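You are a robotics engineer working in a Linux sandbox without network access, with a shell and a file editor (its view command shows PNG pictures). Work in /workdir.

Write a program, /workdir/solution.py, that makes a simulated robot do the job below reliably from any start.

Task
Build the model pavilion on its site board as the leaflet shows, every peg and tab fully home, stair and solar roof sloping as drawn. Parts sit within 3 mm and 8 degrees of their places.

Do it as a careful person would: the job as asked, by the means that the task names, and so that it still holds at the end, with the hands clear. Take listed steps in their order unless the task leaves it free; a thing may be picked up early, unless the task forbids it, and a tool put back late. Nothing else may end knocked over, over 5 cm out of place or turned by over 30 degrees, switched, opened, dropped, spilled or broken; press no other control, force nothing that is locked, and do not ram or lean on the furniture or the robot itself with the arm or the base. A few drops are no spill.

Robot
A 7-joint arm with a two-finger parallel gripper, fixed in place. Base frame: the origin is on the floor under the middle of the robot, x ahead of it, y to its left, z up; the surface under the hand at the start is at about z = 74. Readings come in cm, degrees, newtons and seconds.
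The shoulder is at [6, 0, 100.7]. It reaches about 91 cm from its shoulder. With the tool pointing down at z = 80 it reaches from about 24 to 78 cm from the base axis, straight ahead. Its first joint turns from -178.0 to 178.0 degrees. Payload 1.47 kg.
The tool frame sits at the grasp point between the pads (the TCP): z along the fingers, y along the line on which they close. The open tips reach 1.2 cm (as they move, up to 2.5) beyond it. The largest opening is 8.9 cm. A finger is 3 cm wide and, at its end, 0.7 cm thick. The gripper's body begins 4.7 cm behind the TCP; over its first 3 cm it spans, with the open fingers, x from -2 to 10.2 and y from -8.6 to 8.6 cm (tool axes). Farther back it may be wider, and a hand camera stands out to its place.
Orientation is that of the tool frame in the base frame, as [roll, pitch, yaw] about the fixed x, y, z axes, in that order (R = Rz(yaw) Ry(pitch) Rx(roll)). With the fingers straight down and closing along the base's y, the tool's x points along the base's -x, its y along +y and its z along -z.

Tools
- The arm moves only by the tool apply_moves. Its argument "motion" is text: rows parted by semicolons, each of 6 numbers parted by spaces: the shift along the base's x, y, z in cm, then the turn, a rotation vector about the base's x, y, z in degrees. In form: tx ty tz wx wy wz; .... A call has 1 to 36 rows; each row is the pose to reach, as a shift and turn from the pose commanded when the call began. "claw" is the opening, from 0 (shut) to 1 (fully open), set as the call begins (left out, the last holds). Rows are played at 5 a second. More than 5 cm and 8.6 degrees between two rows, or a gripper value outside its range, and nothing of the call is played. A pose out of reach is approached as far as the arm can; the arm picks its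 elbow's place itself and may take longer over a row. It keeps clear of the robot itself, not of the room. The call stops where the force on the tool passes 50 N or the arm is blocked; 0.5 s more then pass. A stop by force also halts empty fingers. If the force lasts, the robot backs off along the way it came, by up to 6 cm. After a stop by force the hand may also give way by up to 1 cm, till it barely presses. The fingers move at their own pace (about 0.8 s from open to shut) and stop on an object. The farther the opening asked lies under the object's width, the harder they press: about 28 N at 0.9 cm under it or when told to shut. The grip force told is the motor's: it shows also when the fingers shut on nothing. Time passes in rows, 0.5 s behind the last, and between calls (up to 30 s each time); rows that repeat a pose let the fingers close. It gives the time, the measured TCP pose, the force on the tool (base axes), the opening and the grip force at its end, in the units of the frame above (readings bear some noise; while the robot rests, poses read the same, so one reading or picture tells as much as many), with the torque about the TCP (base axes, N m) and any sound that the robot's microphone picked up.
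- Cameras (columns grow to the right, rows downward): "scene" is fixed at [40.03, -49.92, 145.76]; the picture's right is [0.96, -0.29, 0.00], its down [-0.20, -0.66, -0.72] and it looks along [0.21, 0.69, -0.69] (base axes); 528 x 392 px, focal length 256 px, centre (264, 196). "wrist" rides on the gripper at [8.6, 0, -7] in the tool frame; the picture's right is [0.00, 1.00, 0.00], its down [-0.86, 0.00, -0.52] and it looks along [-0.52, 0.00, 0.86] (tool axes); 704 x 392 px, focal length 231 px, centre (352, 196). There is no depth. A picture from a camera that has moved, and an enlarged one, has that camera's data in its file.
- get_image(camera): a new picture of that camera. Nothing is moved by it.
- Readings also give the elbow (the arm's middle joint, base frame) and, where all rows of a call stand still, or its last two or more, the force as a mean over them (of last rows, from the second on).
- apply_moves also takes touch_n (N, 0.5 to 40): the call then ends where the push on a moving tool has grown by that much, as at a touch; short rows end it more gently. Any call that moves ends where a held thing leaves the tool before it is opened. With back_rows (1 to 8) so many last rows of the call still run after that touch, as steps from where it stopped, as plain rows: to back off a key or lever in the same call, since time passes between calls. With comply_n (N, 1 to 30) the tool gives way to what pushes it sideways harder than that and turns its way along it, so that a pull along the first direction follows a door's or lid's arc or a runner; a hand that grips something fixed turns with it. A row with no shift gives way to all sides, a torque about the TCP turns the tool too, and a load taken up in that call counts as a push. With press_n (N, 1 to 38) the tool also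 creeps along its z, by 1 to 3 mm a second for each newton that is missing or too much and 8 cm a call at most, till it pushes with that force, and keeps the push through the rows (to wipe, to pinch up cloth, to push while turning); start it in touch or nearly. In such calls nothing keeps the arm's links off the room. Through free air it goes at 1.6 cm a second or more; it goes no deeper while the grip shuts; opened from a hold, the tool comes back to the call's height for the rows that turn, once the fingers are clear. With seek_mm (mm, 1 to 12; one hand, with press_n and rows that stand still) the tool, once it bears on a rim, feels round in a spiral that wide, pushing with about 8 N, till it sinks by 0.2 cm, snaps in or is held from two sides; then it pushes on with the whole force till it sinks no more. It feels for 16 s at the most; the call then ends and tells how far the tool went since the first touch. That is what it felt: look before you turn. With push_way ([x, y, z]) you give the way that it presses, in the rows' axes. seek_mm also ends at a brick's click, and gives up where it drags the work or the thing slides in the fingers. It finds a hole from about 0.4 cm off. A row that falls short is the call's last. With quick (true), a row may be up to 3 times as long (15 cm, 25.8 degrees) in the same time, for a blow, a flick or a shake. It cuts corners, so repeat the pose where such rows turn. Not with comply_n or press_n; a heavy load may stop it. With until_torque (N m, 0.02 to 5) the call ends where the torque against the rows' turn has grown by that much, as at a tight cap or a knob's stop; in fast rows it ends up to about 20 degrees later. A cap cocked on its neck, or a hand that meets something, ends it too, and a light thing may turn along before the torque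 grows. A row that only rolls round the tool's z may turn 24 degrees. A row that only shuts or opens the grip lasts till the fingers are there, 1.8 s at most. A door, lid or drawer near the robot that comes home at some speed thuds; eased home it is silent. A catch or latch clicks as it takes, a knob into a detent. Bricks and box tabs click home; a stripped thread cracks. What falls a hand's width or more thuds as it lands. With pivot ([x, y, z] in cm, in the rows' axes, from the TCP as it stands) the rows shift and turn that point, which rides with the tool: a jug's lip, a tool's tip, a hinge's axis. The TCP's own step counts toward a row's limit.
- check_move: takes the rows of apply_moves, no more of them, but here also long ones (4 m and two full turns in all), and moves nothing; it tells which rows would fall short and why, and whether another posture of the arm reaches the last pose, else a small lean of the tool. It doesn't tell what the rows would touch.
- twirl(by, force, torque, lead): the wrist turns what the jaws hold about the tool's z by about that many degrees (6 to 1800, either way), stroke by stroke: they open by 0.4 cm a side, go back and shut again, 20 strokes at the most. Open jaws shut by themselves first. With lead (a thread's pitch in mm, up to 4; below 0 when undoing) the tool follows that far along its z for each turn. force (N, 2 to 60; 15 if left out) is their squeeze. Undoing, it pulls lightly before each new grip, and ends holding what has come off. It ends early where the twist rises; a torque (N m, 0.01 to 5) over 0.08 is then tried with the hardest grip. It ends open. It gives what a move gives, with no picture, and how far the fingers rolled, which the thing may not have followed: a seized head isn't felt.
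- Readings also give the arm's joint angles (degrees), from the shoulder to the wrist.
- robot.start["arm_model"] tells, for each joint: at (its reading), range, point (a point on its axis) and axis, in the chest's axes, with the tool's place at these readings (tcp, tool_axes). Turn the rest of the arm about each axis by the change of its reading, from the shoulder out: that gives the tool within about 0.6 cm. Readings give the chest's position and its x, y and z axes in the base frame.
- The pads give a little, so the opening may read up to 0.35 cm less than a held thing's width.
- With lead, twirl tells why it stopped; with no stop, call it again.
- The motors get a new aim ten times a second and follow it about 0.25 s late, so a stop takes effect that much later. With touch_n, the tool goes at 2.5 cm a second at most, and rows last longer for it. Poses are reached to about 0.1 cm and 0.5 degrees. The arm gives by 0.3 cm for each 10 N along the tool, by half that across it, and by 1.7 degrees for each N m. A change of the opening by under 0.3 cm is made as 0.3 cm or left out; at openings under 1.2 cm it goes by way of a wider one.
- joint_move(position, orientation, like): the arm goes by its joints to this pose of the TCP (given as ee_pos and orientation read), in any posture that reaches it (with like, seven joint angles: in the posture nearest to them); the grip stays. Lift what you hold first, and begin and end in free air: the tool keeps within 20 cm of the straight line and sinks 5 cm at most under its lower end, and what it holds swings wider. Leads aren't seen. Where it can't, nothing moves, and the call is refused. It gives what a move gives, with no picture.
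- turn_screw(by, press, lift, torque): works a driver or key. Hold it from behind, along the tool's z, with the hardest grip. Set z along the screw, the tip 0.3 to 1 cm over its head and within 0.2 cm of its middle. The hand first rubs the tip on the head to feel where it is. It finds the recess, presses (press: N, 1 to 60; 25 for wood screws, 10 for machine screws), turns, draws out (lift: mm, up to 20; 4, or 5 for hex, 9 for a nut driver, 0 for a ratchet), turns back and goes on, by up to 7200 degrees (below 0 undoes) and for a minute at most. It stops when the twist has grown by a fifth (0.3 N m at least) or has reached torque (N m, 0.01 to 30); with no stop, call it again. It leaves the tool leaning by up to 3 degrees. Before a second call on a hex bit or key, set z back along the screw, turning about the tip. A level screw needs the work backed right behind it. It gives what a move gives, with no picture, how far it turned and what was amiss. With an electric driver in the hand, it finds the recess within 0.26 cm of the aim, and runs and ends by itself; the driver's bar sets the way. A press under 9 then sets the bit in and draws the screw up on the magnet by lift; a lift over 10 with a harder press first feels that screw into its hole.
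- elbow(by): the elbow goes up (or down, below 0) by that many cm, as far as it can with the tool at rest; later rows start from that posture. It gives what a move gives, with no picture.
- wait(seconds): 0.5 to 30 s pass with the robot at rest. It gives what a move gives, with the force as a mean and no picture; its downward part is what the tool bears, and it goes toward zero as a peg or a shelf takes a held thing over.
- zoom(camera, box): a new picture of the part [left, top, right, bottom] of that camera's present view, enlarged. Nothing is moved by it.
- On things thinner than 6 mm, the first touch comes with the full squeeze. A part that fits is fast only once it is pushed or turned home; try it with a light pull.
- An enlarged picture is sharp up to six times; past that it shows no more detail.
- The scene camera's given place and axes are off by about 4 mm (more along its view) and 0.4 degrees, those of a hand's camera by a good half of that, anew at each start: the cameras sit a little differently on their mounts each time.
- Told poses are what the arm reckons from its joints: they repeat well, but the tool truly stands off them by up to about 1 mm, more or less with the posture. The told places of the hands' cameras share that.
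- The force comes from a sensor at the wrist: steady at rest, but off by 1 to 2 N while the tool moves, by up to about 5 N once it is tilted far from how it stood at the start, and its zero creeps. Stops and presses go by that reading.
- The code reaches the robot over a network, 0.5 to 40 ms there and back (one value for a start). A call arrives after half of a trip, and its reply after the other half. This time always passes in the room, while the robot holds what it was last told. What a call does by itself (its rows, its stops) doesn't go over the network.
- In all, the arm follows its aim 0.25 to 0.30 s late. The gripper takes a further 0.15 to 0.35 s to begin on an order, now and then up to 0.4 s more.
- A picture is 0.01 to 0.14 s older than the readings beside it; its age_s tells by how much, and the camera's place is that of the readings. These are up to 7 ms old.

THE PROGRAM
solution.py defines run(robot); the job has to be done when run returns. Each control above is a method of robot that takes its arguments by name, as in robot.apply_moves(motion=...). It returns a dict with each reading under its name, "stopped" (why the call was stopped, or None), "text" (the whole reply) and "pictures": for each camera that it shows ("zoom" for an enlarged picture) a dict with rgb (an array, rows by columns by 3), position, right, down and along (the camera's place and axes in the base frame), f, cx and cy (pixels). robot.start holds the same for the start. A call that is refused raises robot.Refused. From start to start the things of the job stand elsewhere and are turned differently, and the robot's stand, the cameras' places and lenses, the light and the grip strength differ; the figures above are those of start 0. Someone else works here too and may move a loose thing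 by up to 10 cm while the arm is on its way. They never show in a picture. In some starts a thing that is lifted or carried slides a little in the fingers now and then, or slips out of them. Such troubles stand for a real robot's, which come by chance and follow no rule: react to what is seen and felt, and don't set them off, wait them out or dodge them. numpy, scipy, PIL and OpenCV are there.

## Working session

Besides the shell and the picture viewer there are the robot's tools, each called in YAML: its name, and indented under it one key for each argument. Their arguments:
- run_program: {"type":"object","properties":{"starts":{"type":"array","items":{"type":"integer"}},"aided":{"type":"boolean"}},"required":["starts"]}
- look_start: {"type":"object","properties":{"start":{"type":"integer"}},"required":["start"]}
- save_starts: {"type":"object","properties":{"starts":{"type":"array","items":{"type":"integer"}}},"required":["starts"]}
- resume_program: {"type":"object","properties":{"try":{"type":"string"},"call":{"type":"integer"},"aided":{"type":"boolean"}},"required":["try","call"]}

Start 0 reads:
t: 0.0
ee_pos: [40.11, 29.09, 106.34]
orientation: [-179.9, 0.0, -179.9]
contact_force: [0.0, 0.0, 0.0]
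moment: [0.0, 0.0, 0.0]
width: 8.88
grip_force: 0.1
joint angles: [40.7, -6.0, -0.2, 107.7, -0.1, 78.4, -139.5]
elbow: [7.68, 1.4, 130.38]
chest position: [0.01, 0.01, 100.72]
chest axes: [[1.0, -0.0002, 0.0], [0.0002, 1.0, 0.0], [0.0, 0.0, 1.0]]
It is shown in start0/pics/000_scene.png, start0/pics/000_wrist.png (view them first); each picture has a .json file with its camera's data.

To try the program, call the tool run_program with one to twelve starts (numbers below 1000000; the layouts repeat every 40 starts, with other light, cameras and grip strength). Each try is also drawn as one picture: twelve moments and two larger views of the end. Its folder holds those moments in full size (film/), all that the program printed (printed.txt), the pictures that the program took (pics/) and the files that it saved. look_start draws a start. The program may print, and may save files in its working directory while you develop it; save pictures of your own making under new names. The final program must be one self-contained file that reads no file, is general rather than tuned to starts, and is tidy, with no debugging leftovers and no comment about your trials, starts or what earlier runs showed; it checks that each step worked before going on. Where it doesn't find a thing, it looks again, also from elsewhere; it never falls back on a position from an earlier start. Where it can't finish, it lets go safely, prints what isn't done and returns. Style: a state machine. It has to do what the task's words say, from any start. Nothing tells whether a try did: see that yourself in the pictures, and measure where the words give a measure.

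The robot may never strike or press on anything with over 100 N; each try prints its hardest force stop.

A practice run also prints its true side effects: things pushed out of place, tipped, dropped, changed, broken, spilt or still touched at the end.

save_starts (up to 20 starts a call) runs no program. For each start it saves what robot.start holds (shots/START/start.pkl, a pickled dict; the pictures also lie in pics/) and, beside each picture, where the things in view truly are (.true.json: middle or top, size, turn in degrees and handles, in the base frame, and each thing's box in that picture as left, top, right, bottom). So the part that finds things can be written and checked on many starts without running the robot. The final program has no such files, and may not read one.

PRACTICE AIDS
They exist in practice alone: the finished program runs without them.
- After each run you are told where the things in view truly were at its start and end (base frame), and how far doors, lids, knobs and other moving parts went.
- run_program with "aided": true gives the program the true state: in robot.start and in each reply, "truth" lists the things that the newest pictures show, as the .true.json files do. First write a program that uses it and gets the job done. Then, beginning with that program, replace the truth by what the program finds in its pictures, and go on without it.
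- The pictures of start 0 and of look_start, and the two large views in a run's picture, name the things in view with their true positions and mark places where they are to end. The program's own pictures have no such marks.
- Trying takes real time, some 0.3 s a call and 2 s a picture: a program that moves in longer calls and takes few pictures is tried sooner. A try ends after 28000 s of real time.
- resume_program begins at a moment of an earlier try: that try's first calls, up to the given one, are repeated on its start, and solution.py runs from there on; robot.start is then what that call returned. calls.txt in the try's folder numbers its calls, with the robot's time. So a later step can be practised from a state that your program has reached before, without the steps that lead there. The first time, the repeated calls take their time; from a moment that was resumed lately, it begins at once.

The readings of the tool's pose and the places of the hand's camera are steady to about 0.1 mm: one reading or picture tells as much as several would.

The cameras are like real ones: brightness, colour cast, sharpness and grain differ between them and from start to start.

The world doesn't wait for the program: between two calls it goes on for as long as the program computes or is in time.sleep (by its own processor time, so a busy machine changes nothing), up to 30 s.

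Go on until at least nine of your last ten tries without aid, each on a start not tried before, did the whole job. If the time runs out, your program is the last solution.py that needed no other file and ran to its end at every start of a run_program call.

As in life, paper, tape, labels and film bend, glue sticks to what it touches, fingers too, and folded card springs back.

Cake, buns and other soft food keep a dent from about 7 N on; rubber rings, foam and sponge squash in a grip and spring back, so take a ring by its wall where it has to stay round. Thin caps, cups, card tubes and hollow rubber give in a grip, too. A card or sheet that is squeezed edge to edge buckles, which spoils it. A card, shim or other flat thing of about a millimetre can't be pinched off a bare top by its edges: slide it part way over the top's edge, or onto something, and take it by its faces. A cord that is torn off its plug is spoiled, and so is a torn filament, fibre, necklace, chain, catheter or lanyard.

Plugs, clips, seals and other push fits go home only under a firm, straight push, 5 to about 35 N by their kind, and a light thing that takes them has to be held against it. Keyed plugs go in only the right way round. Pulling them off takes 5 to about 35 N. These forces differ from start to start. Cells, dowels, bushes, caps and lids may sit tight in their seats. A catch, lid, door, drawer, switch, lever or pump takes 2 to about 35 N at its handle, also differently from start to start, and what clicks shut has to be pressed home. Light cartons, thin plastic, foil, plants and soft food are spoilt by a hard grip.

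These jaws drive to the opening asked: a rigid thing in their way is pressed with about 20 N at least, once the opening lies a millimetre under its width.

```bash
cd /workdir; ls -laR . | head -50; cat start0/pics/*.json; nproc; free -g; python3 -V; python3 -c "import cv2, scipy, numpy; print(cv2.__version__, scipy.__version__, numpy.__version__)"
```

```text
.:
total 16
drwxr-xr-x  4 agent agent 4096 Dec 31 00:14 .
drwxr-xr-x 22 root  root  4096 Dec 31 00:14 ..
drwxr-xr-x  2 agent agent 4096 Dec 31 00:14 pics
drwxr-xr-x  3 agent agent 4096 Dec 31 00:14 start0

./pics:
total 8
drwxr-xr-x 2 agent agent 4096 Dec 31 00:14 .
drwxr-xr-x 4 agent agent 4096 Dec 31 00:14 ..

./start0:
total 12
drwxr-xr-x 3 agent agent 4096 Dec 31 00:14 .
drwxr-xr-x 4 agent agent 4096 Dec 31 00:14 ..
drwxr-xr-x 2 agent agent 4096 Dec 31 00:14 pics

./start0/pics:
total 676
drwxr-xr-x 2 agent agent   4096 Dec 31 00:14 .
drwxr-xr-x 3 agent agent   4096 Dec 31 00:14 ..
-rw-r--r-- 1 agent agent    196 Jan  1  1970 000_scene.json
-rw-r--r-- 1 agent agent 265088 Jan  1  1970 000_scene.png
-rw-r--r-- 1 agent agent    194 Jan  1  1970 000_wrist.json
-rw-r--r-- 1 agent agent 408883 Jan  1  1970 000_wrist.png
{"position": [40.03, -49.92, 145.76], "right": [0.9582, -0.2861, 0.0], "down": [-0.1973, -0.6607, -0.7242], "along": [0.2072, 0.694, -0.6896], "f": 256.1, "cx": 264.0, "cy": 196.0, "age_s": 0.018}{"position": [31.48, 29.09, 113.37], "right": [-0.0012, 1.0, -0.0004], "down": [0.8564, 0.0013, 0.5162], "along": [0.5162, 0.0003, -0.8564], "f": 230.7, "cx": 352.0, "cy": 196.0, "age_s": 0.053}2
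               total        used        free      shared  buff/cache   available
Mem:               3           0           3           0           0           3
Swap:              0           0           0
Python 3.13.15
4.12.0 1.16.1 2.3.5
```

View /workdir/start0/pics/000_scene.png

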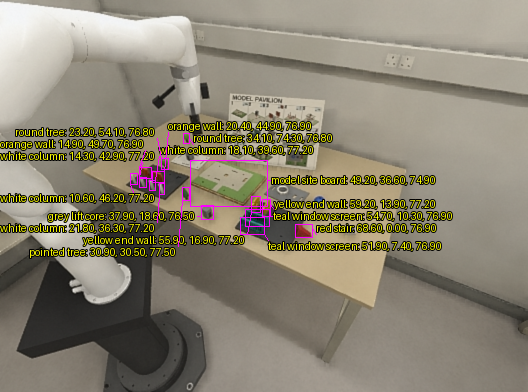

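View /workdir/start0/pics/000_wrist.png

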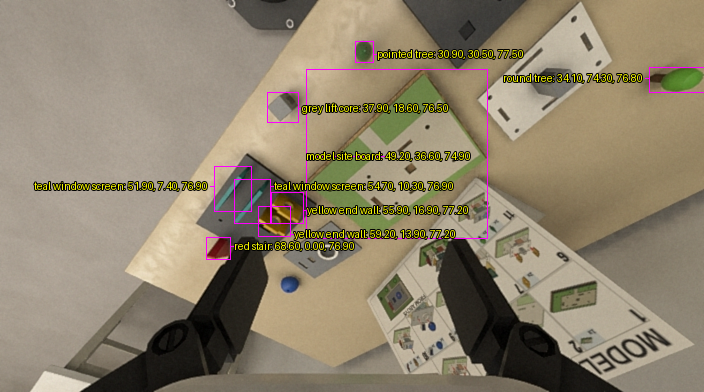

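save_starts:
  starts: [0,1,2,3,4,5,6,7,8,9,10,11,12,13,14,15,16,17,18,19]

```text
shots/0: start.pkl, pics/000_scene.true.json, pics/000_wrist.true.json
shots/1: start.pkl, pics/000_scene.true.json, pics/000_wrist.true.json
shots/2: start.pkl, pics/000_scene.true.json, pics/000_wrist.true.json
shots/3: start.pkl, pics/000_scene.true.json, pics/000_wrist.true.json
shots/4: start.pkl, pics/000_scene.true.json, pics/000_wrist.true.json
shots/5: start.pkl, pics/000_scene.true.json, pics/000_wrist.true.json
shots/6: start.pkl, pics/000_scene.true.json, pics/000_wrist.true.json
shots/7: start.pkl, pics/000_scene.true.json, pics/000_wrist.true.json
shots/8: start.pkl, pics/000_scene.true.json, pics/000_wrist.true.json
shots/9: start.pkl, pics/000_scene.true.json, pics/000_wrist.true.json
shots/10: start.pkl, pics/000_scene.true.json, pics/000_wrist.true.json
shots/11: start.pkl, pics/000_scene.true.json, pics/000_wrist.true.json
shots/12: start.pkl, pics/000_scene.true.json, pics/000_wrist.true.json
shots/13: start.pkl, pics/000_scene.true.json, pics/000_wrist.true.json
shots/14: start.pkl, pics/000_scene.true.json, pics/000_wrist.true.json
shots/15: start.pkl, pics/000_scene.true.json, pics/000_wrist.true.json
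shots/16: start.pkl, pics/000_scene.true.json, pics/000_wrist.true.json
shots/17: start.pkl, pics/000_scene.true.json, pics/000_wrist.true.json
shots/18: start.pkl, pics/000_scene.true.json, pics/000_wrist.true.json
shots/19: start.pkl, pics/000_scene.true.json, pics/000_wrist.true.json
```

look_start:
  start: 1

```text
t: 0.0
ee_pos: [45.93, 5.82, 105.26]
orientation: [179.9, 0.0, 179.8]
contact_force: [0.0, 0.0, 0.0]
moment: [0.0, 0.0, 0.0]
width: 8.88
grip_force: 0.0
joint angles: [90.5, -41.6, -59.7, 115.7, -34.9, 88.7, -140.4]
elbow: [10.7, -17.4, 124.4]
chest position: [-0.0, -0.01, 100.69]
chest axes: [[1.0, 0.0, 0.0], [0.0, 1.0, 0.0], [0.0, 0.0, 1.0]]
pictures: runs/002_start1/pics/000_scene.png, runs/002_start1/pics/000_wrist.png
```

```bash
cd /workdir; ls -R shots/0 runs; cat shots/0/pics/000_scene.true.json; echo; cat shots/0/pics/000_wrist.true.json; python3 -c "
import pickle
d=pickle.load(open('shots/0/start.pkl','rb'))
for k,v in d.items():
    if k=='pictures':
        for c,p in v.items(): print(c,{a:(b if a!='rgb' else b.shape) for a,b in p.items()})
    else: print(k,v)
"
```

```text
runs:
002_start1

runs/002_start1:
pics

runs/002_start1/pics:
000_scene.json
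000_scene.png
000_wrist.json
000_wrist.png

shots/0:
pics
start.pkl

shots/0/pics:
000_scene.json
000_scene.png
000_scene.true.json
000_wrist.json
000_wrist.png
000_wrist.true.json
{"time_s": 0.0, "things": [{"name": "model site board", "centre": [49.2, 36.6, 74.9], "size": [26.8, 19.2, 1.8], "yaw": -45.0, "tilt": 0, "foot_top_z": [74.0, 75.8], "box": [190, 160, 267, 206]}, {"name": "grey lift core", "centre": [37.9, 18.6, 76.5], "size": [2.6, 2.6, 4.9], "yaw": -143.0, "tilt": 0, "foot_top_z": [74.0, 78.9], "box": [201, 205, 213, 219]}, {"name": "white column", "centre": [10.6, 46.2, 77.2], "size": [1.2, 1.2, 5.5], "yaw": -41.0, "tilt": 0, "foot_top_z": [74.4, 79.9], "box": [130, 173, 137, 184]}, {"name": "white column", "centre": [14.3, 42.9, 77.2], "size": [1.2, 1.2, 5.5], "yaw": -41.0, "tilt": 0, "foot_top_z": [74.4, 79.9], "box": [139, 177, 146, 187]}, {"name": "white column", "centre": [18.1, 39.6, 77.2], "size": [1.2, 1.2, 5.5], "yaw": -41.0, "tilt": 0, "foot_top_z": [74.4, 79.9], "box": [149, 180, 155, 190]}, {"name": "white column", "centre": [21.8, 36.3, 77.2], "size": [1.2, 1.2, 5.5], "yaw": -41.0, "tilt": 0, "foot_top_z": [74.4, 79.9], "box": [159, 183, 164, 194]}, {"name": "orange wall", "centre": [14.9, 49.7, 76.9], "size": [4.8, 0.6, 4.9], "yaw": -41.0, "tilt": 0, "foot_top_z": [74.4, 79.4], "box": [139, 167, 151, 178]}, {"name": "yellow end wall", "centre": [55.9, 16.9, 77.2], "size": [0.6, 5.6, 5.5], "yaw": -43.0, "tilt": 0, "foot_top_z": [74.4, 79.9], "box": [251, 196, 260, 212]}, {"name": "teal window screen", "centre": [54.7, 10.3, 76.9], "size": [9.0, 0.6, 4.9], "yaw": -43.0, "tilt": 0, "foot_top_z": [74.4, 79.3], "box": [245, 209, 269, 226]}, {"name": "round tree", "centre": [23.2, 54.1, 76.8], "size": [3.0, 2.9, 5.6], "yaw": -165.0, "tilt": 0, "foot_top_z":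 [74.0, 79.5], "box": [161, 158, 168, 169]}, {"name": "orange wall", "centre": [20.4, 44.9, 76.9], "size": [4.8, 0.6, 4.9], "yaw": -41.0, "tilt": 0, "foot_top_z": [74.4, 79.4], "box": [152, 171, 164, 182]}, {"name": "yellow end wall", "centre": [59.2, 13.9, 77.2], "size": [0.6, 5.6, 5.5], "yaw": -43.0, "tilt": 0, "foot_top_z": [74.4, 79.9], "box": [262, 199, 270, 216]}, {"name": "teal window screen", "centre": [51.9, 7.4, 76.9], "size": [9.0, 0.6, 4.9], "yaw": -43.0, "tilt": 0, "foot_top_z": [74.4, 79.3], "box": [240, 217, 264, 234]}, {"name": "round tree", "centre": [34.1, 74.3, 76.8], "size": [3.0, 2.9, 5.6], "yaw": 31.0, "tilt": 0, "foot_top_z": [74.0, 79.5], "box": [183, 133, 189, 143]}, {"name": "pointed tree", "centre": [30.9, 30.5, 77.5], "size": [2.4, 2.4, 7.0], "yaw": 71.0, "tilt": 0, "foot_top_z": [74.0, 80.9], "box": [182, 187, 189, 200]}, {"name": "red stair", "centre": [68.6, 0.0, 76.9], "size": [1.8, 5.6, 5.6], "yaw": 76.0, "tilt": 8, "foot_top_z": [73.8, 80.1], "box": [295, 224, 312, 237]}]}
{"time_s": 0.0, "things": [{"name": "model site board", "centre": [49.2, 36.6, 74.9], "size": [26.8, 19.2, 1.8], "yaw": -45.0, "tilt": 0, "foot_top_z": [74.0, 75.8], "box": [306, 69, 487, 238]}, {"name": "grey lift core", "centre": [37.9, 18.6, 76.5], "size": [2.6, 2.6, 4.9], "yaw": -143.0, "tilt": 0, "foot_top_z": [74.0, 78.9], "box": [267, 92, 298, 122]}, {"name": "white column", "centre": [10.6, 46.2, 77.2], "size": [1.2, 1.2, 5.5], "yaw": -41.0, "tilt": 0, "foot_top_z": [74.4, 79.9]}, {"name": "white column", "centre": [14.3, 42.9, 77.2], "size": [1.2, 1.2, 5.5], "yaw": -41.0, "tilt": 0, "foot_top_z": [74.4, 79.9]}, {"name": "white column", "centre": [18.1, 39.6, 77.2], "size": [1.2, 1.2, 5.5], "yaw": -41.0, "tilt": 0, "foot_top_z": [74.4, 79.9]}, {"name": "white column",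 "centre": [21.8, 36.3, 77.2], "size": [1.2, 1.2, 5.5], "yaw": -41.0, "tilt": 0, "foot_top_z": [74.4, 79.9]}, {"name": "orange wall", "centre": [14.9, 49.7, 76.9], "size": [4.8, 0.6, 4.9], "yaw": -41.0, "tilt": 0, "foot_top_z": [74.4, 79.4]}, {"name": "yellow end wall", "centre": [55.9, 16.9, 77.2], "size": [0.6, 5.6, 5.5], "yaw": -43.0, "tilt": 0, "foot_top_z": [74.4, 79.9], "box": [271, 192, 303, 223]}, {"name": "teal window screen", "centre": [54.7, 10.3, 76.9], "size": [9.0, 0.6, 4.9], "yaw": -43.0, "tilt": 0, "foot_top_z": [74.4, 79.3], "box": [234, 179, 270, 223]}, {"name": "round tree", "centre": [23.2, 54.1, 76.8], "size": [3.0, 2.9, 5.6], "yaw": -165.0, "tilt": 0, "foot_top_z": [74.0, 79.5]}, {"name": "orange wall", "centre": [20.4, 44.9, 76.9], "size": [4.8, 0.6, 4.9], "yaw": -41.0, "tilt": 0, "foot_top_z": [74.4, 79.4]}, {"name": "yellow end wall", "centre": [59.2, 13.9, 77.2], "size": [0.6, 5.6, 5.5], "yaw": -43.0, "tilt": 0, "foot_top_z": [74.4, 79.9], "box": [258, 206, 290, 236]}, {"name": "teal window screen", "centre": [51.9, 7.4, 76.9], "size": [9.0, 0.6, 4.9], "yaw": -43.0, "tilt": 0, "foot_top_z": [74.4, 79.3], "box": [214, 166, 251, 211]}, {"name": "round tree", "centre": [34.1, 74.3, 76.8], "size": [3.0, 2.9, 5.6], "yaw": 31.0, "tilt": 0, "foot_top_z": [74.0, 79.5], "box": [649, 67, 704, 92]}, {"name": "pointed tree", "centre": [30.9, 30.5, 77.5], "size": [2.4, 2.4, 7.0], "yaw": 71.0, "tilt": 0, "foot_top_z": [74.0, 80.9], "box": [355, 41, 373, 62]}, {"name": "red stair", "centre": [68.6, 0.0, 76.9], "size": [1.8, 5.6, 5.6], "yaw": 76.0, "tilt": 8, "foot_top_z": [73.8, 80.1], "box": [206, 237, 230, 259]}]}stopped None
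text t: 0.0
ee_pos: [40.11, 29.09, 106.34]
orientation: [-179.9, 0.0, -179.9]
contact_force: [0.0, 0.0, 0.0]
moment: [0.0, 0.0, 0.0]
width: 8.88
grip_force: 0.1
joint angles: [40.7, -6.0, -0.2, 107.7, -0.1, 78.4, -139.5]
elbow: [7.68, 1.4, 130.38]
chest position: [0.01, 0.01, 100.72]
chest axes: [[1.0, -0.0002, 0.0], [0.0002, 1.0, 0.0], [0.0, 0.0, 1.0]]
t 0.0
ee_pos [40.11, 29.09, 106.34]
orientation [-179.9, 0.0, -179.9]
contact_force [0.0, 0.0, 0.0]
moment [0.0, 0.0, 0.0]
width 8.88
grip_force 0.1
joint angles [40.7, -6.0, -0.2, 107.7, -0.1, 78.4, -139.5]
elbow [7.68, 1.4, 130.38]
chest position [0.01, 0.01, 100.72]
chest axes [[1.0, -0.0002, 0.0], [0.0002, 1.0, 0.0], [0.0, 0.0, 1.0]]
scene {'position': array([ 40.03, -49.92, 145.76]), 'right': array([ 0.9582, -0.2861,  0.    ]), 'down': array([-0.1973, -0.6607, -0.7242]), 'along': array([ 0.2072,  0.694 , -0.6896]), 'f': 256.1, 'cx': 264.0, 'cy': 196.0, 'age_s': 0.018, 'rgb': (392, 528, 3)}
wrist {'position': array([ 31.48,  29.09, 113.37]), 'right': array([-1.2e-03,  1.0e+00, -4.0e-04]), 'down': array([0.8564, 0.0013, 0.5162]), 'along': array([ 5.162e-01,  3.000e-04, -8.564e-01]), 'f': 230.7, 'cx': 352.0, 'cy': 196.0, 'age_s': 0.053, 'rgb': (392, 704, 3)}
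arm_model {'at': [40.74, -5.97, -0.23, 107.68, -0.06, 78.39, -139.54], 'range': [[-175.0, 175.0], [-116.0, 118.0], [-175.0, 175.0], [-3.0, 181.0], [-175.0, 175.0], [-95.0, 178.0], [-175.0, 175.0]], 'point': [[6.0, 0.0, 0.0], [6.0, 0.0, 0.0], [3.69, -1.99, 29.14], [7.66, 1.4, 29.69], [34.35, 24.21, 30.33], [34.35, 24.21, 30.33], [40.12, 29.13, 20.62]], 'axis': [[0.0, 0.0, 1.0], [-0.6527, 0.7576, 0.0], [-0.0789, -0.0679, 0.9946], [-0.6496, 0.7602, 0.0004], [0.7444, 0.6362, -0.2028], [-0.6498, 0.7601, -0.0007], [-0.0008, -0.0016, -1.0]], 'slides': [False, False, False, False, False, False, False], 'tcp': [40.11, 29.11, 5.64], 'tool_axes': [[-1.0, -0.0012, 0.0008], [-0.0012, 1.0, -0.0016], [-0.0008, -0.0016, -1.0]]}
```

View /workdir/runs/002_start1/pics/000_scene.png

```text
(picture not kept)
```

View /workdir/runs/002_start1/pics/000_wrist.png

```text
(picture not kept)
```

```bash
cd /workdir; cat > solution.py <<'EOF'
import numpy as np
def run(robot):
    print(robot.start.keys())
    print(robot.start.get('truth'))
    for box in ([205,222,445,385],[205,222,325,305],[325,222,445,305],[205,300,325,385],[325,300,445,385],[0,90,130,210],[120,70,250,210],[430,110,560,230],[240,0,410,165]):
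        r=robot.zoom(camera='wrist',box=box)
        print(r['text'])
    r=robot.zoom(camera='scene',box=[215,60,345,180])
    print(r['text'])
EOF
```

```text
(no output)
```

run_program:
  starts: [1]
  aided: true

```text
start 1: the program ran to its end; ended at 0 s after 10 calls; force stops 0; side effects: none; picture: runs/003_start1/film.png
truly, at the start (base frame, cm): model site board middle [38.5, 2.3, 74.9], turned -3.0 degrees; grey lift core middle [57.6, -8.0, 76.5], turned -46.0 degrees; white column middle [27.5, 36.0, 77.2], turned -90.0 degrees; white column middle [27.5, 31.0, 77.2], turned -90.0 degrees; white column middle [27.5, 26.0, 77.2], turned -90.0 degrees; white column middle [27.5, 21.0, 77.2], turned -90.0 degrees; orange wall middle [33.0, 35.0, 76.9], turned -90.0 degrees; yellow end wall middle [33.3, -21.5, 77.2], turned -91.0 degrees; teal window screen middle [27.5, -25.0, 76.9], turned -91.0 degrees; round tree middle [32.8, 51.6, 76.8], turned -72.0 degrees; orange wall middle [33.0, 27.8, 76.9], turned -90.0 degrees; yellow end wall middle [33.2, -26.0, 77.2], turned -91.0 degrees; teal window screen middle [23.5, -24.9, 76.9], turned -91.0 degrees; round tree middle [33.3, 44.9, 76.8], turned -82.0 degrees; pointed tree middle [48.7, 20.4, 77.5], turned -106.0 degrees; red stair middle [45.7, -38.8, 76.8], turned -160.0 degrees
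truly, at the end (base frame, cm): model site board middle [38.5, 2.3, 74.9], turned -3.0 degrees; grey lift core middle [57.6, -8.0, 76.5], turned -46.0 degrees; white column middle [27.5, 36.0, 77.2], turned -90.0 degrees; white column middle [27.5, 31.0, 77.2], turned -90.0 degrees; white column middle [27.5, 26.0, 77.2], turned -90.0 degrees; white column middle [27.5, 21.0, 77.2], turned -90.0 degrees; orange wall middle [33.0, 35.0, 76.9], turned -90.0 degrees; yellow end wall middle [33.3, -21.5, 77.2], turned -91.0 degrees; teal window screen middle [27.5, -25.0, 76.9], turned -91.0 degrees; round tree middle [32.8, 51.6, 76.8], turned -72.0 degrees; orange wall middle [33.0, 27.8, 76.9], turned -90.0 degrees; yellow end wall middle [33.2, -26.0, 77.2], turned -91.0 degrees; teal window screen middle [23.5, -24.9, 76.9], turned -91.0 degrees; round tree middle [33.3, 44.9, 76.8], turned -82.0 degrees; pointed tree middle [48.7, 20.4, 77.5], turned -106.0 degrees; red stair middle [45.7, -38.8, 76.8], turned -160.0 degrees
.0, 75.8]}, {'name': 'grey lift core', 'centre': [57.6, -8.0, 76.5], 'size': [2.6, 2.6, 4.9], 'yaw': -46.0, 'tilt': 0, 'foot_top_z': [74.0, 78.9]}, {'name': 'white column', 'centre': [27.5, 36.0, 77.2], 'size': [1.2, 1.2, 5.5], 'yaw': -90.0, 'tilt': 0, 'foot_top_z': [74.4, 79.9]}, {'name': 'white column', 'centre': [27.5, 31.0, 77.2], 'size': [1.2, 1.2, 5.5], 'yaw': -90.0, 'tilt': 0, 'foot_top_z': [74.4, 79.9]}, {'name': 'white column', 'centre': [27.5, 26.0, 77.2], 'size': [1.2, 1.2, 5.5], 'yaw': -90.0, 'tilt': 0, 'foot_top_z': [74.4, 79.9]}, {'name': 'white column', 'centre': [27.5, 21.0, 77.2], 'size': [1.2, 1.2, 5.5], 'yaw': -90.0, 'tilt': 0, 'foot_top_z': [74.4, 79.9]}, {'name': 'orange wall', 'centre': [33.0, 35.0, 76.9], 'size': [4.8, 0.6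, 4.9], 'yaw': -90.0, 'tilt': 0, 'foot_top_z': [74.4, 79.4]}, {'name': 'yellow end wall', 'centre': [33.3, -21.5, 77.2], 'size': [0.6, 5.6, 5.5], 'yaw': -91.0, 'tilt': 0, 'foot_top_z': [74.4, 79.9]}, {'name': 'teal window screen', 'centre': [27.5, -25.0, 76.9], 'size': [9.0, 0.6, 4.9], 'yaw': -91.0, 'tilt': 0, 'foot_top_z': [74.4, 79.3]}, {'name': 'round tree', 'centre': [32.8, 51.6, 76.8], 'size': [3.0, 2.9, 5.6], 'yaw': -72.0, 'tilt': 0, 'foot_top_z': [74.0, 79.5]}, {'name': 'orange wall', 'centre': [33.0, 27.8, 76.9], 'size': [4.8, 0.6, 4.9], 'yaw': -90.0, 'tilt': 0, 'foot_top_z': [74.4, 79.4]}, {'name': 'yellow end wall', 'centre': [33.2, -26.0, 77.2], 'size': [0.6, 5.6, 5.5], 'yaw': -91.0, 'tilt': 0, 'foot_top_z': [74.4, 79.9]}, {'name': 'teal window screen', 'centre': [23.5, -24.9, 76.9], 'size': [9.0, 0.6, 4.9], 'yaw': -91.0, 'tilt': 0, 'foot_top_z': [74.4, 79.3]}, {'name': 'round tree', 'centre': [33.3, 44.9, 76.8], 'size': [3.0, 2.9, 5.6], 'yaw': -82.0, 'tilt': 0, 'foot_top_z': [74.0, 79.5]}, {'name': 'pointed tree', 'centre': [48.7, 20.4, 77.5], 'size': [2.4, 2.4, 7.0], 'yaw': -106.0, 'tilt': 0, 'foot_top_z': [74.0, 80.9]}, {'name': 'red stair', 'centre': [45.7, -38.8, 76.8], 'size': [1.8, 5.6, 5.6], 'yaw': -160.0, 'tilt': 0, 'foot_top_z': [74.0, 79.5]}]
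2.40 times; it has an f, cx and cy of its own
4.72 times; it has an f, cx and cy of its own
4.72 times; it has an f, cx and cy of its own
4.61 times; it has an f, cx and cy of its own
4.61 times; it has an f, cx and cy of its own
3.27 times; it has an f, cx and cy of its own
2.80 times; it has an f, cx and cy of its own
3.27 times; it has an f, cx and cy of its own
2.38 times; it has an f, cx and cy of its own
3.27 times; it has an f, cx and cy of its own
```

```bash
cd /workdir; ls -R runs/003_start1; cat runs/003_start1/calls.txt; cat runs/003_start1/pics/*zoom*.json | head -c 1000; python3 -c "
import cv2,glob
for f in sorted(glob.glob('runs/003_start1/pics/*.png')): print(f,cv2.imread(f).shape)"
```

```text
runs/003_start1:
calls.txt
film
film.png
pics
printed.txt
solution.py

runs/003_start1/film:
00_0s.png
01_0s.png
02_0s.png
03_0s.png
04_0s.png
05_0s.png
06_0s.png
07_0s.png
08_0s.png
09_0s.png
10_0s.png
11_0s.png

runs/003_start1/pics:
000_scene.json
000_scene.png
000_wrist.json
000_wrist.png
001_zoom.json
001_zoom.png
002_zoom.json
002_zoom.png
003_zoom.json
003_zoom.png
004_zoom.json
004_zoom.png
005_zoom.json
005_zoom.png
006_zoom.json
006_zoom.png
007_zoom.json
007_zoom.png
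008_zoom.json
008_zoom.png
009_zoom.json
009_zoom.png
010_zoom.json
010_zoom.png
1 0.0 s zoom
2 0.1 s zoom
3 0.1 s zoom
4 0.1 s zoom
5 0.2 s zoom
6 0.2 s zoom
7 0.3 s zoom
8 0.3 s zoom
9 0.3 s zoom
10 0.4 s zoom
{"position": [37.41, 5.85, 112.31], "right": [0.0032, 1.0, 0.0009], "down": [0.856, -0.0032, 0.517], "along": [0.517, -0.0009, -0.856], "f": 554.7, "cx": 416.9, "cy": -62.5, "age_s": 0.054}{"position": [37.4, 5.86, 112.32], "right": [0.0031, 1.0, 0.0009], "down": [0.856, -0.0031, 0.517], "along": [0.517, -0.0009, -0.856], "f": 1089.4, "cx": 762.9, "cy": -122.8, "age_s": 0.027}{"position": [37.4, 5.86, 112.32], "right": [0.003, 1.0, 0.0009], "down": [0.856, -0.003, 0.5171], "along": [0.5171, -0.0008, -0.856], "f": 1089.4, "cx": 196.1, "cy": -122.8, "age_s": 0.034}{"position": [37.4, 5.86, 112.32], "right": [0.003, 1.0, 0.0008], "down": [0.8559, -0.003, 0.5171], "along": [0.5171, -0.0008, -0.8559], "f": 1063.7, "cx": 753.2, "cy": -479.6, "age_s": 0.03}{"position": [37.4, 5.86, 112.32], "right": [0.003, 1.0, 0.0008], "down": [0.8559, -0.003, 0.5172], "along": [0.5172, -0.0008, -0.8559], "f": 1063.7, "cx": 199.8, "cy": -479.6, "age_s": 0.047}{"position": [37.41, 5.86, 112.32], "right": [0.runs/003_start1/pics/000_scene.png (392, 528, 3)
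runs/003_start1/pics/000_wrist.png (392, 704, 3)
runs/003_start1/pics/001_zoom.png (392, 704, 3)
runs/003_start1/pics/002_zoom.png (392, 704, 3)
runs/003_start1/pics/003_zoom.png (392, 704, 3)
runs/003_start1/pics/004_zoom.png (392, 704, 3)
runs/003_start1/pics/005_zoom.png (392, 704, 3)
runs/003_start1/pics/006_zoom.png (392, 704, 3)
runs/003_start1/pics/007_zoom.png (392, 704, 3)
runs/003_start1/pics/008_zoom.png (392, 704, 3)
runs/003_start1/pics/009_zoom.png (392, 704, 3)
runs/003_start1/pics/010_zoom.png (392, 528, 3)
```

```bash
cd /workdir; mkdir -p tmp; cat > mont.py <<'EOF'
import cv2,sys,numpy as np
# usage: mont.py out cols scale [rot] files...
out=sys.argv[1]; cols=int(sys.argv[2]); sc=float(sys.argv[3]); fs=sys.argv[4:]
rot=False
if fs[0]=='rot': rot=True; fs=fs[1:]
ims=[cv2.imread(f) for f in fs]
if rot: ims=[i[::-1,::-1] for i in ims]
ims=[cv2.resize(i,None,fx=sc,fy=sc,interpolation=cv2.INTER_CUBIC if sc>1 else cv2.INTER_AREA) for i in ims]
h=max(i.shape[0] for i in ims); w=max(i.shape[1] for i in ims)
rows=(len(ims)+cols-1)//cols
M=np.zeros((rows*h,cols*w,3),np.uint8)
for k,i in enumerate(ims):
    i=np.ascontiguousarray(i)
    cv2.putText(i,fs[k].split('/')[-1][:-4],(3,14),0,0.45,(0,255,255),1)
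    M[k//cols*h:k//cols*h+i.shape[0],k%cols*w:k%cols*w+i.shape[1]]=i
cv2.imwrite(out,M)
EOF
P=runs/003_start1/pics; python3 mont.py tmp/a.png 2 1 rot $P/005_zoom.png $P/004_zoom.png $P/003_zoom.png $P/002_zoom.png; python3 mont.py tmp/b.png 2 1 $P/006_zoom.png $P/007_zoom.png $P/008_zoom.png $P/009_zoom.png $P/010_zoom.png $P/001_zoom.png
```

```text
(no output)
```

View /workdir/tmp/a.png

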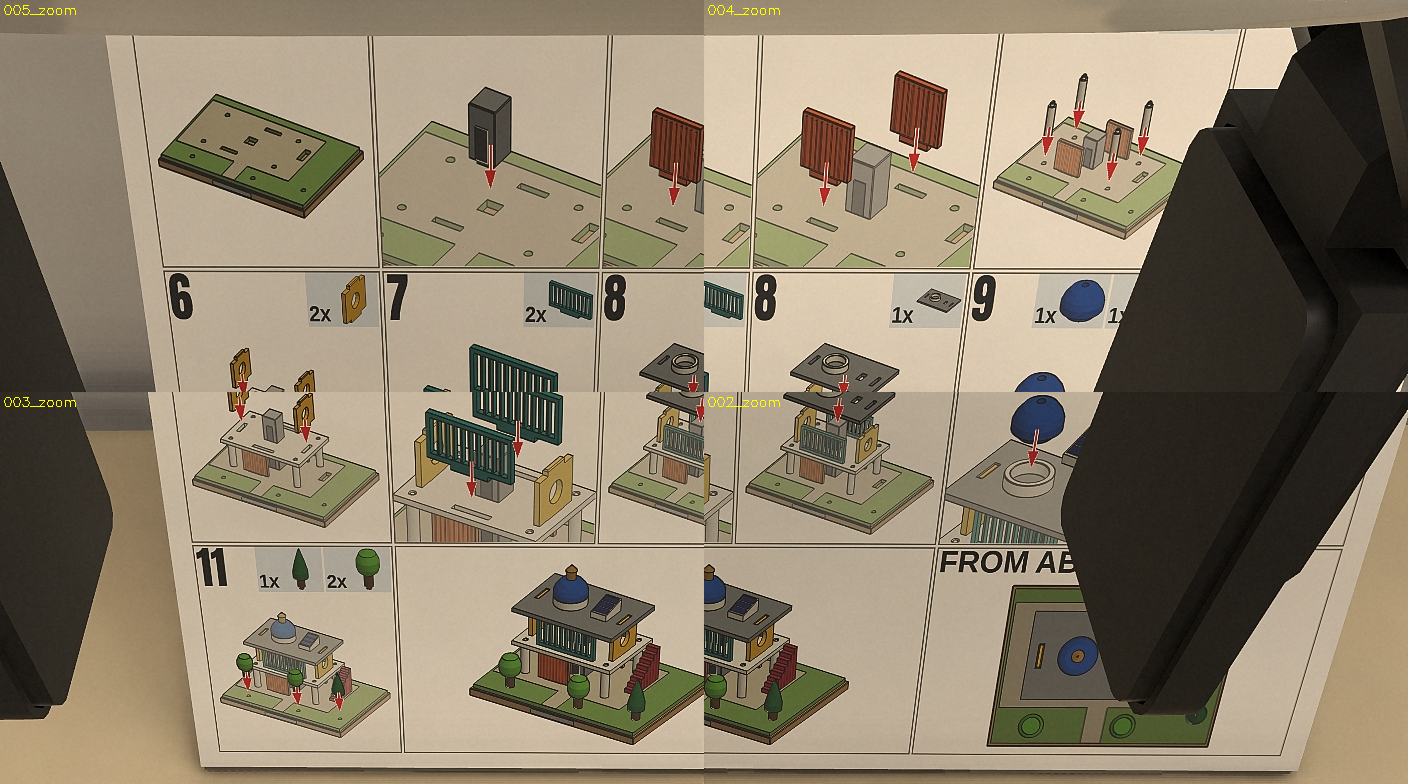

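View /workdir/tmp/b.png

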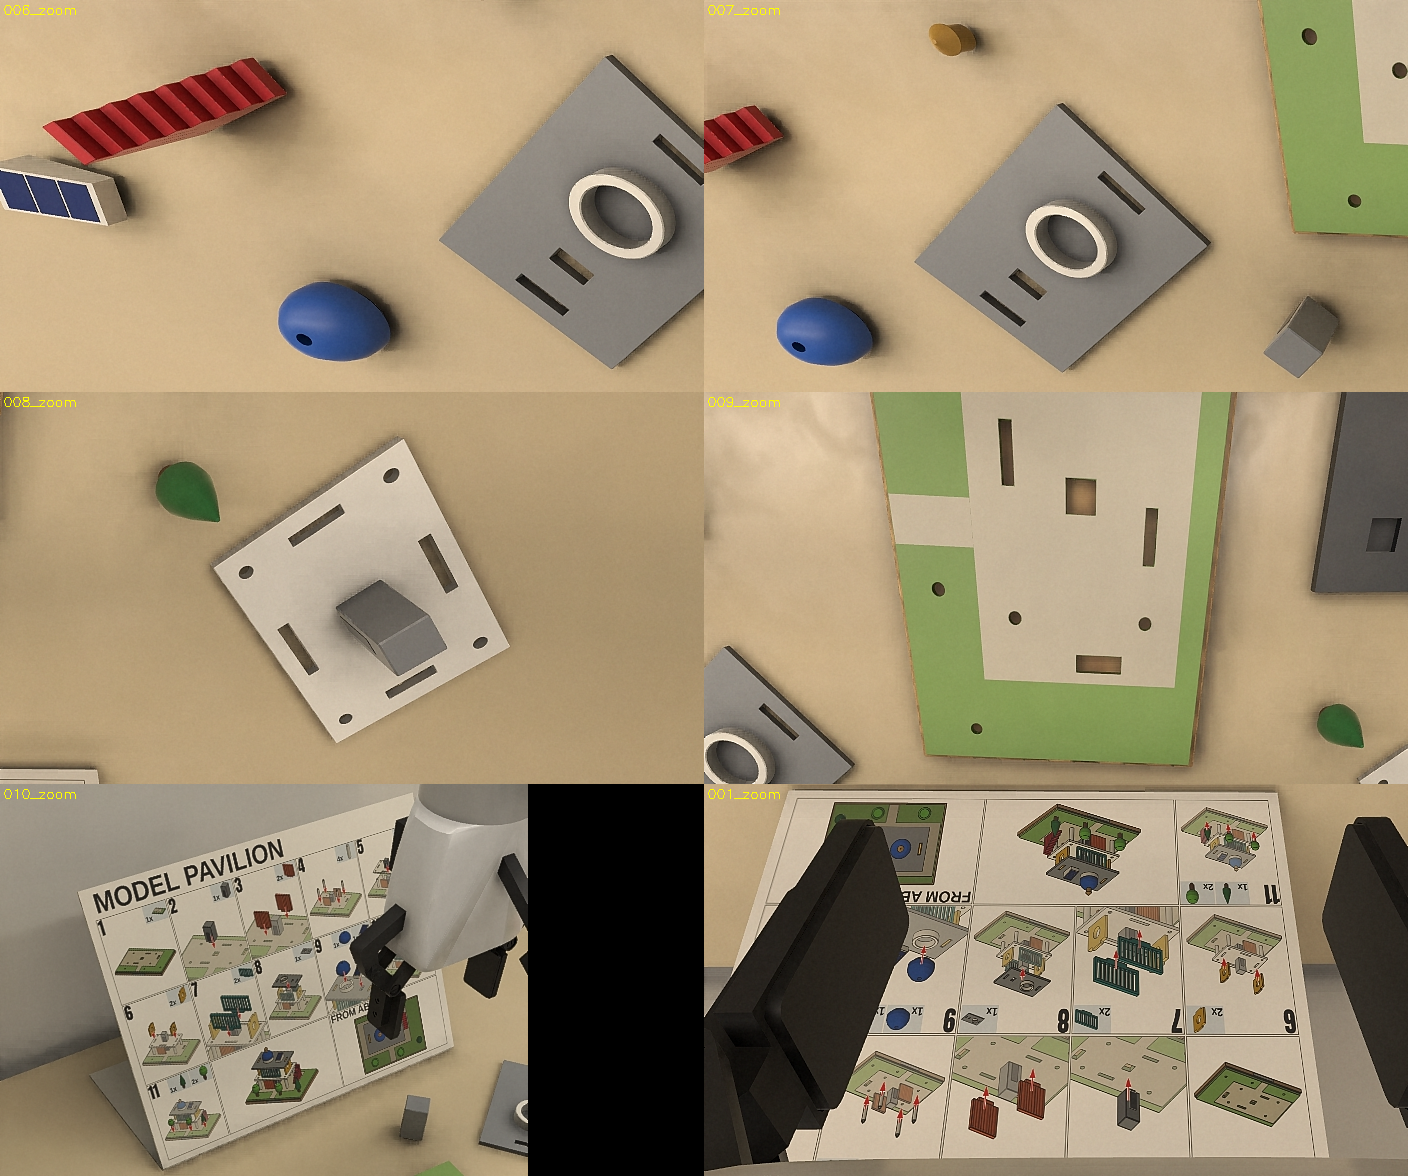

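View /workdir/runs/003_start1/film.png

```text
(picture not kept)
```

```bash
cd /workdir; for i in $(seq 0 19); do cp shots/$i/pics/000_wrist.png tmp/w$i.png; cp shots/$i/pics/000_scene.png tmp/s$i.png; done; python3 mont.py tmp/a.png 3 1 tmp/s{0,2,3,4,5,6,7,8,9}.png;  python3 mont.py tmp/b.png 2 1 tmp/w{0,2,3,4,5,6}.png
python3 - <<'EOF'
import json,pickle
for i in range(20):
    d=pickle.load(open(f'shots/{i}/start.pkl','rb'))
    t=json.load(open(f'shots/{i}/pics/000_scene.true.json'))['things']
    print(i,d['ee_pos'],d['orientation'],'chest',d['chest position'],len(t),'f',d['pictures']['wrist']['f'],d['pictures']['scene']['f'],d['pictures']['scene']['position'])
    print('   ',[(x['name'][:9],x['centre'][:2],x['yaw'],x['size']) for x in t if x['name'] in('model site board','grey lift core','red stair')], t[0]['foot_top_z'])
EOF
```

```text
0 [40.11, 29.09, 106.34] [-179.9, 0.0, -179.9] chest [0.01, 0.01, 100.72] 16 f 230.7 256.1 [ 40.03 -49.92 145.76]
    [('model sit', [49.2, 36.6], -45.0, [26.8, 19.2, 1.8]), ('grey lift', [37.9, 18.6], -143.0, [2.6, 2.6, 4.9]), ('red stair', [68.6, 0.0], 76.0, [1.8, 5.6, 5.6])] [74.0, 75.8]
1 [45.93, 5.82, 105.26] [179.9, 0.0, 179.8] chest [-0.0, -0.01, 100.69] 16 f 230.7 272.3 [  5.06  49.96 145.74]
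    [('model sit', [38.5, 2.3], -3.0, [26.8, 19.2, 1.8]), ('grey lift', [57.6, -8.0], -46.0, [2.6, 2.6, 4.9]), ('red stair', [45.7, -38.8], -160.0, [1.8, 5.6, 5.6])] [74.0, 75.8]
2 [36.74, 13.57, 100.77] [-180.0, 0.0, 179.9] chest [-0.01, 0.01, 100.7] 16 f 230.7 189.7 [ 40.04  64.96 145.73]
    [('model sit', [51.0, 31.0], -52.0, [26.8, 19.2, 1.8]), ('grey lift', [61.0, 15.0], 18.0, [2.6, 2.6, 4.9]), ('red stair', [49.0, 5.8], -111.0, [1.8, 5.6, 5.6])] [74.0, 75.8]
3 [44.69, 12.08, 101.75] [180.0, 0.0, 180.0] chest [0.0, 0.0, 100.7] 16 f 230.7 216.0 [  5.08  64.93 129.78]
    [('model sit', [52.2, 2.2], 3.0, [26.8, 19.2, 1.8]), ('grey lift', [35.3, 12.5], 97.0, [2.6, 2.6, 4.9]), ('red stair', [32.3, -48.6], 67.0, [1.8, 5.6, 5.6])] [74.0, 75.8]
4 [39.79, 11.07, 106.8] [180.0, 0.0, -180.0] chest [-0.0, -0.0, 100.69] 16 f 230.7 176.9 [ 22.    64.96 129.73]
    [('model sit', [34.6, 34.4], 133.0, [26.8, 19.2, 1.8]), ('grey lift', [48.1, 41.2], -58.0, [2.6, 2.6, 4.9]), ('red stair', [76.5, 32.5], -165.0, [1.8, 5.6, 5.6])] [74.0, 75.8]
5 [23.56, 47.9, 106.8] [-180.0, 0.0, -180.0] chest [0.0, -0.03, 100.71] 16 f 230.7 239.0 [ 39.97  64.95 145.74]
    [('model sit', [52.9, 36.1], -48.0, [26.8, 19.2, 1.8]), ('grey lift', [31.2, 36.0], -103.0, [2.6, 2.6, 4.9]), ('red stair', [60.0, -0.9], -156.0, [1.8, 5.6, 5.6])] [74.0, 75.8]
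6 [46.25, -1.7, 98.5] [180.0, 0.0, -180.0] chest [0.01, -0.01, 100.71] 16 f 230.7 206.2 [  5.05  64.95 129.75]
    [('model sit', [54.2, 32.7], -49.0, [26.8, 19.2, 1.8]), ('grey lift', [41.9, 17.6], -91.0, [2.6, 2.6, 4.9]), ('red stair', [79.3, -6.5], 2.0, [1.8, 5.6, 5.6])] [74.0, 75.8]
7 [31.63, -26.81, 99.96] [180.0, 0.0, -180.0] chest [0.0, 0.01, 100.71] 16 f 230.7 229.4 [  5.02  49.92 129.76]
    [('model sit', [45.2, -3.7], 1.0, [26.8, 19.2, 1.8]), ('grey lift', [27.2, -9.6], -149.0, [2.6, 2.6, 4.9]), ('red stair', [46.6, -45.9], 97.0, [1.8, 5.6, 5.6])] [74.0, 75.8]
8 [37.26, 12.08, 108.85] [-180.0, 0.0, -179.8] chest [-0.01, 0.0, 100.68] 16 f 230.7 176.9 [ 40.    49.96 129.72]
    [('model sit', [35.3, 28.9], -30.0, [26.8, 19.2, 1.8]), ('grey lift', [34.8, 51.9], -155.0, [2.6, 2.6, 4.9]), ('red stair', [67.9, -5.0], -31.0, [1.8, 5.6, 5.6])] [74.0, 75.8]
9 [46.06, 11.95, 99.02] [180.0, 0.1, -180.0] chest [-0.01, -0.02, 100.69] 16 f 230.7 213.0 [  5.05 -64.92 129.76]
    [('model sit', [45.2, -4.4], 91.0, [26.8, 19.2, 1.8]), ('grey lift', [25.3, 8.9], 29.0, [2.6, 2.6, 4.9]), ('red stair', [27.4, -11.9], -115.0, [1.8, 5.6, 5.6])] [74.0, 75.8]
10 [34.95, -24.87, 99.49] [180.0, 0.0, 180.0] chest [-0.0, -0.01, 100.7] 16 f 230.7 198.3 [  5.2   49.86 129.61]
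    [('model sit', [47.0, -15.0], -90.0, [26.8, 19.2, 1.8]), ('grey lift', [62.3, -11.7], 21.0, [2.6, 2.6, 4.9]), ('red stair', [54.8, -54.5], 126.0, [1.8, 5.6, 5.6])] [74.0, 75.8]
11 [44.52, 12.66, 102.34] [180.0, 0.0, 179.9] chest [-0.01, 0.0, 100.7] 16 f 230.7 207.2 [  5.1  -64.97 129.77]
    [('model sit', [43.6, -7.9], -91.0, [26.8, 19.2, 1.8]), ('grey lift', [57.2, -7.6], -130.0, [2.6, 2.6, 4.9]), ('red stair', [46.7, -33.0], -102.0, [1.8, 5.6, 5.6])] [74.0, 75.8]
12 [46.76, -20.78, 107.2] [-179.9, 0.1, -180.0] chest [-0.02, 0.0, 100.71] 16 f 230.7 246.7 [  5.06 -49.93 129.76]
    [('model sit', [47.8, -3.5], -83.0, [26.8, 19.2, 1.8]), ('grey lift', [52.9, 16.8], -112.0, [2.6, 2.6, 4.9]), ('red stair', [48.2, -54.6], 19.0, [1.8, 5.6, 5.6])] [74.0, 75.8]
13 [48.78, -21.75, 100.03] [-180.0, 0.0, -180.0] chest [0.02, 0.03, 100.71] 16 f 230.7 176.9 [ 22.04  49.97 129.73]
    [('model sit', [43.6, 26.5], -45.0, [26.8, 19.2, 1.8]), ('grey lift', [25.1, 31.1], 79.0, [2.6, 2.6, 4.9]), ('red stair', [36.0, 13.1], -12.0, [1.8, 5.6, 5.6])] [74.0, 75.8]
14 [46.23, -3.19, 100.21] [-179.9, 0.1, -179.9] chest [-0.02, 0.0, 100.71] 16 f 230.7 190.8 [ 22.02  64.94 145.73]
    [('model sit', [37.2, 33.4], -45.0, [26.8, 19.2, 1.8]), ('grey lift', [44.2, 49.4], 87.0, [2.6, 2.6, 4.9]), ('red stair', [51.2, 39.4], -50.0, [1.8, 5.6, 5.6])] [74.0, 75.8]
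15 [47.46, 24.5, 99.29] [180.0, 0.0, -180.0] chest [-0.0, -0.02, 100.72] 16 f 230.7 225.6 [ 22.02 -64.89 145.79]
    [('model sit', [43.9, 38.6], 46.0, [26.8, 19.2, 1.8]), ('grey lift', [37.4, 57.5], -171.0, [2.6, 2.6, 4.9]), ('red stair', [74.2, -6.6], 147.0, [1.8, 5.6, 5.6])] [74.0, 75.8]
16 [37.82, -10.06, 108.4] [-180.0, 0.0, -180.0] chest [-0.0, -0.0, 100.7] 16 f 230.7 239.7 [ 22.06  49.92 129.76]
    [('model sit', [37.5, -12.3], 17.0, [26.8, 19.2, 1.8]), ('grey lift', [41.0, 33.7], -45.0, [2.6, 2.6, 4.9]), ('red stair', [48.3, -57.9], -70.0, [1.8, 5.6, 5.6])] [74.0, 75.8]
17 [41.5, 21.0, 103.74] [180.0, 0.0, 180.0] chest [0.02, 0.0, 100.69] 16 f 230.7 200.7 [  5.05 -64.91 129.78]
    [('model sit', [44.0, 6.4], -83.0, [26.8, 19.2, 1.8]), ('grey lift', [28.8, 3.5], -110.0, [2.6, 2.6, 4.9]), ('red stair', [31.8, -11.5], -82.0, [1.8, 5.6, 5.6])] [74.0, 75.8]
18 [9.47, 34.85, 100.22] [180.0, -0.2, 179.7] chest [-0.01, 0.0, 100.7] 16 f 230.7 229.9 [ 21.99  49.97 145.72]
    [('model sit', [29.7, 35.9], 119.0, [26.8, 19.2, 1.8]), ('grey lift', [33.8, 60.9], -110.0, [2.6, 2.6, 4.9]), ('red stair', [75.6, 19.9], 29.0, [1.8, 5.6, 5.6])] [74.0, 75.8]
19 [39.02, 36.49, 108.79] [-180.0, 0.0, -180.0] chest [-0.01, 0.0, 100.71] 16 f 230.7 206.1 [ 39.95  64.96 145.74]
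    [('model sit', [49.0, 29.5], -140.0, [26.8, 19.2, 1.8]), ('grey lift', [34.5, 39.4], -53.0, [2.6, 2.6, 4.9]), ('red stair', [89.1, -0.5], -145.0, [1.8, 5.6, 5.6])] [74.0, 75.8]
```

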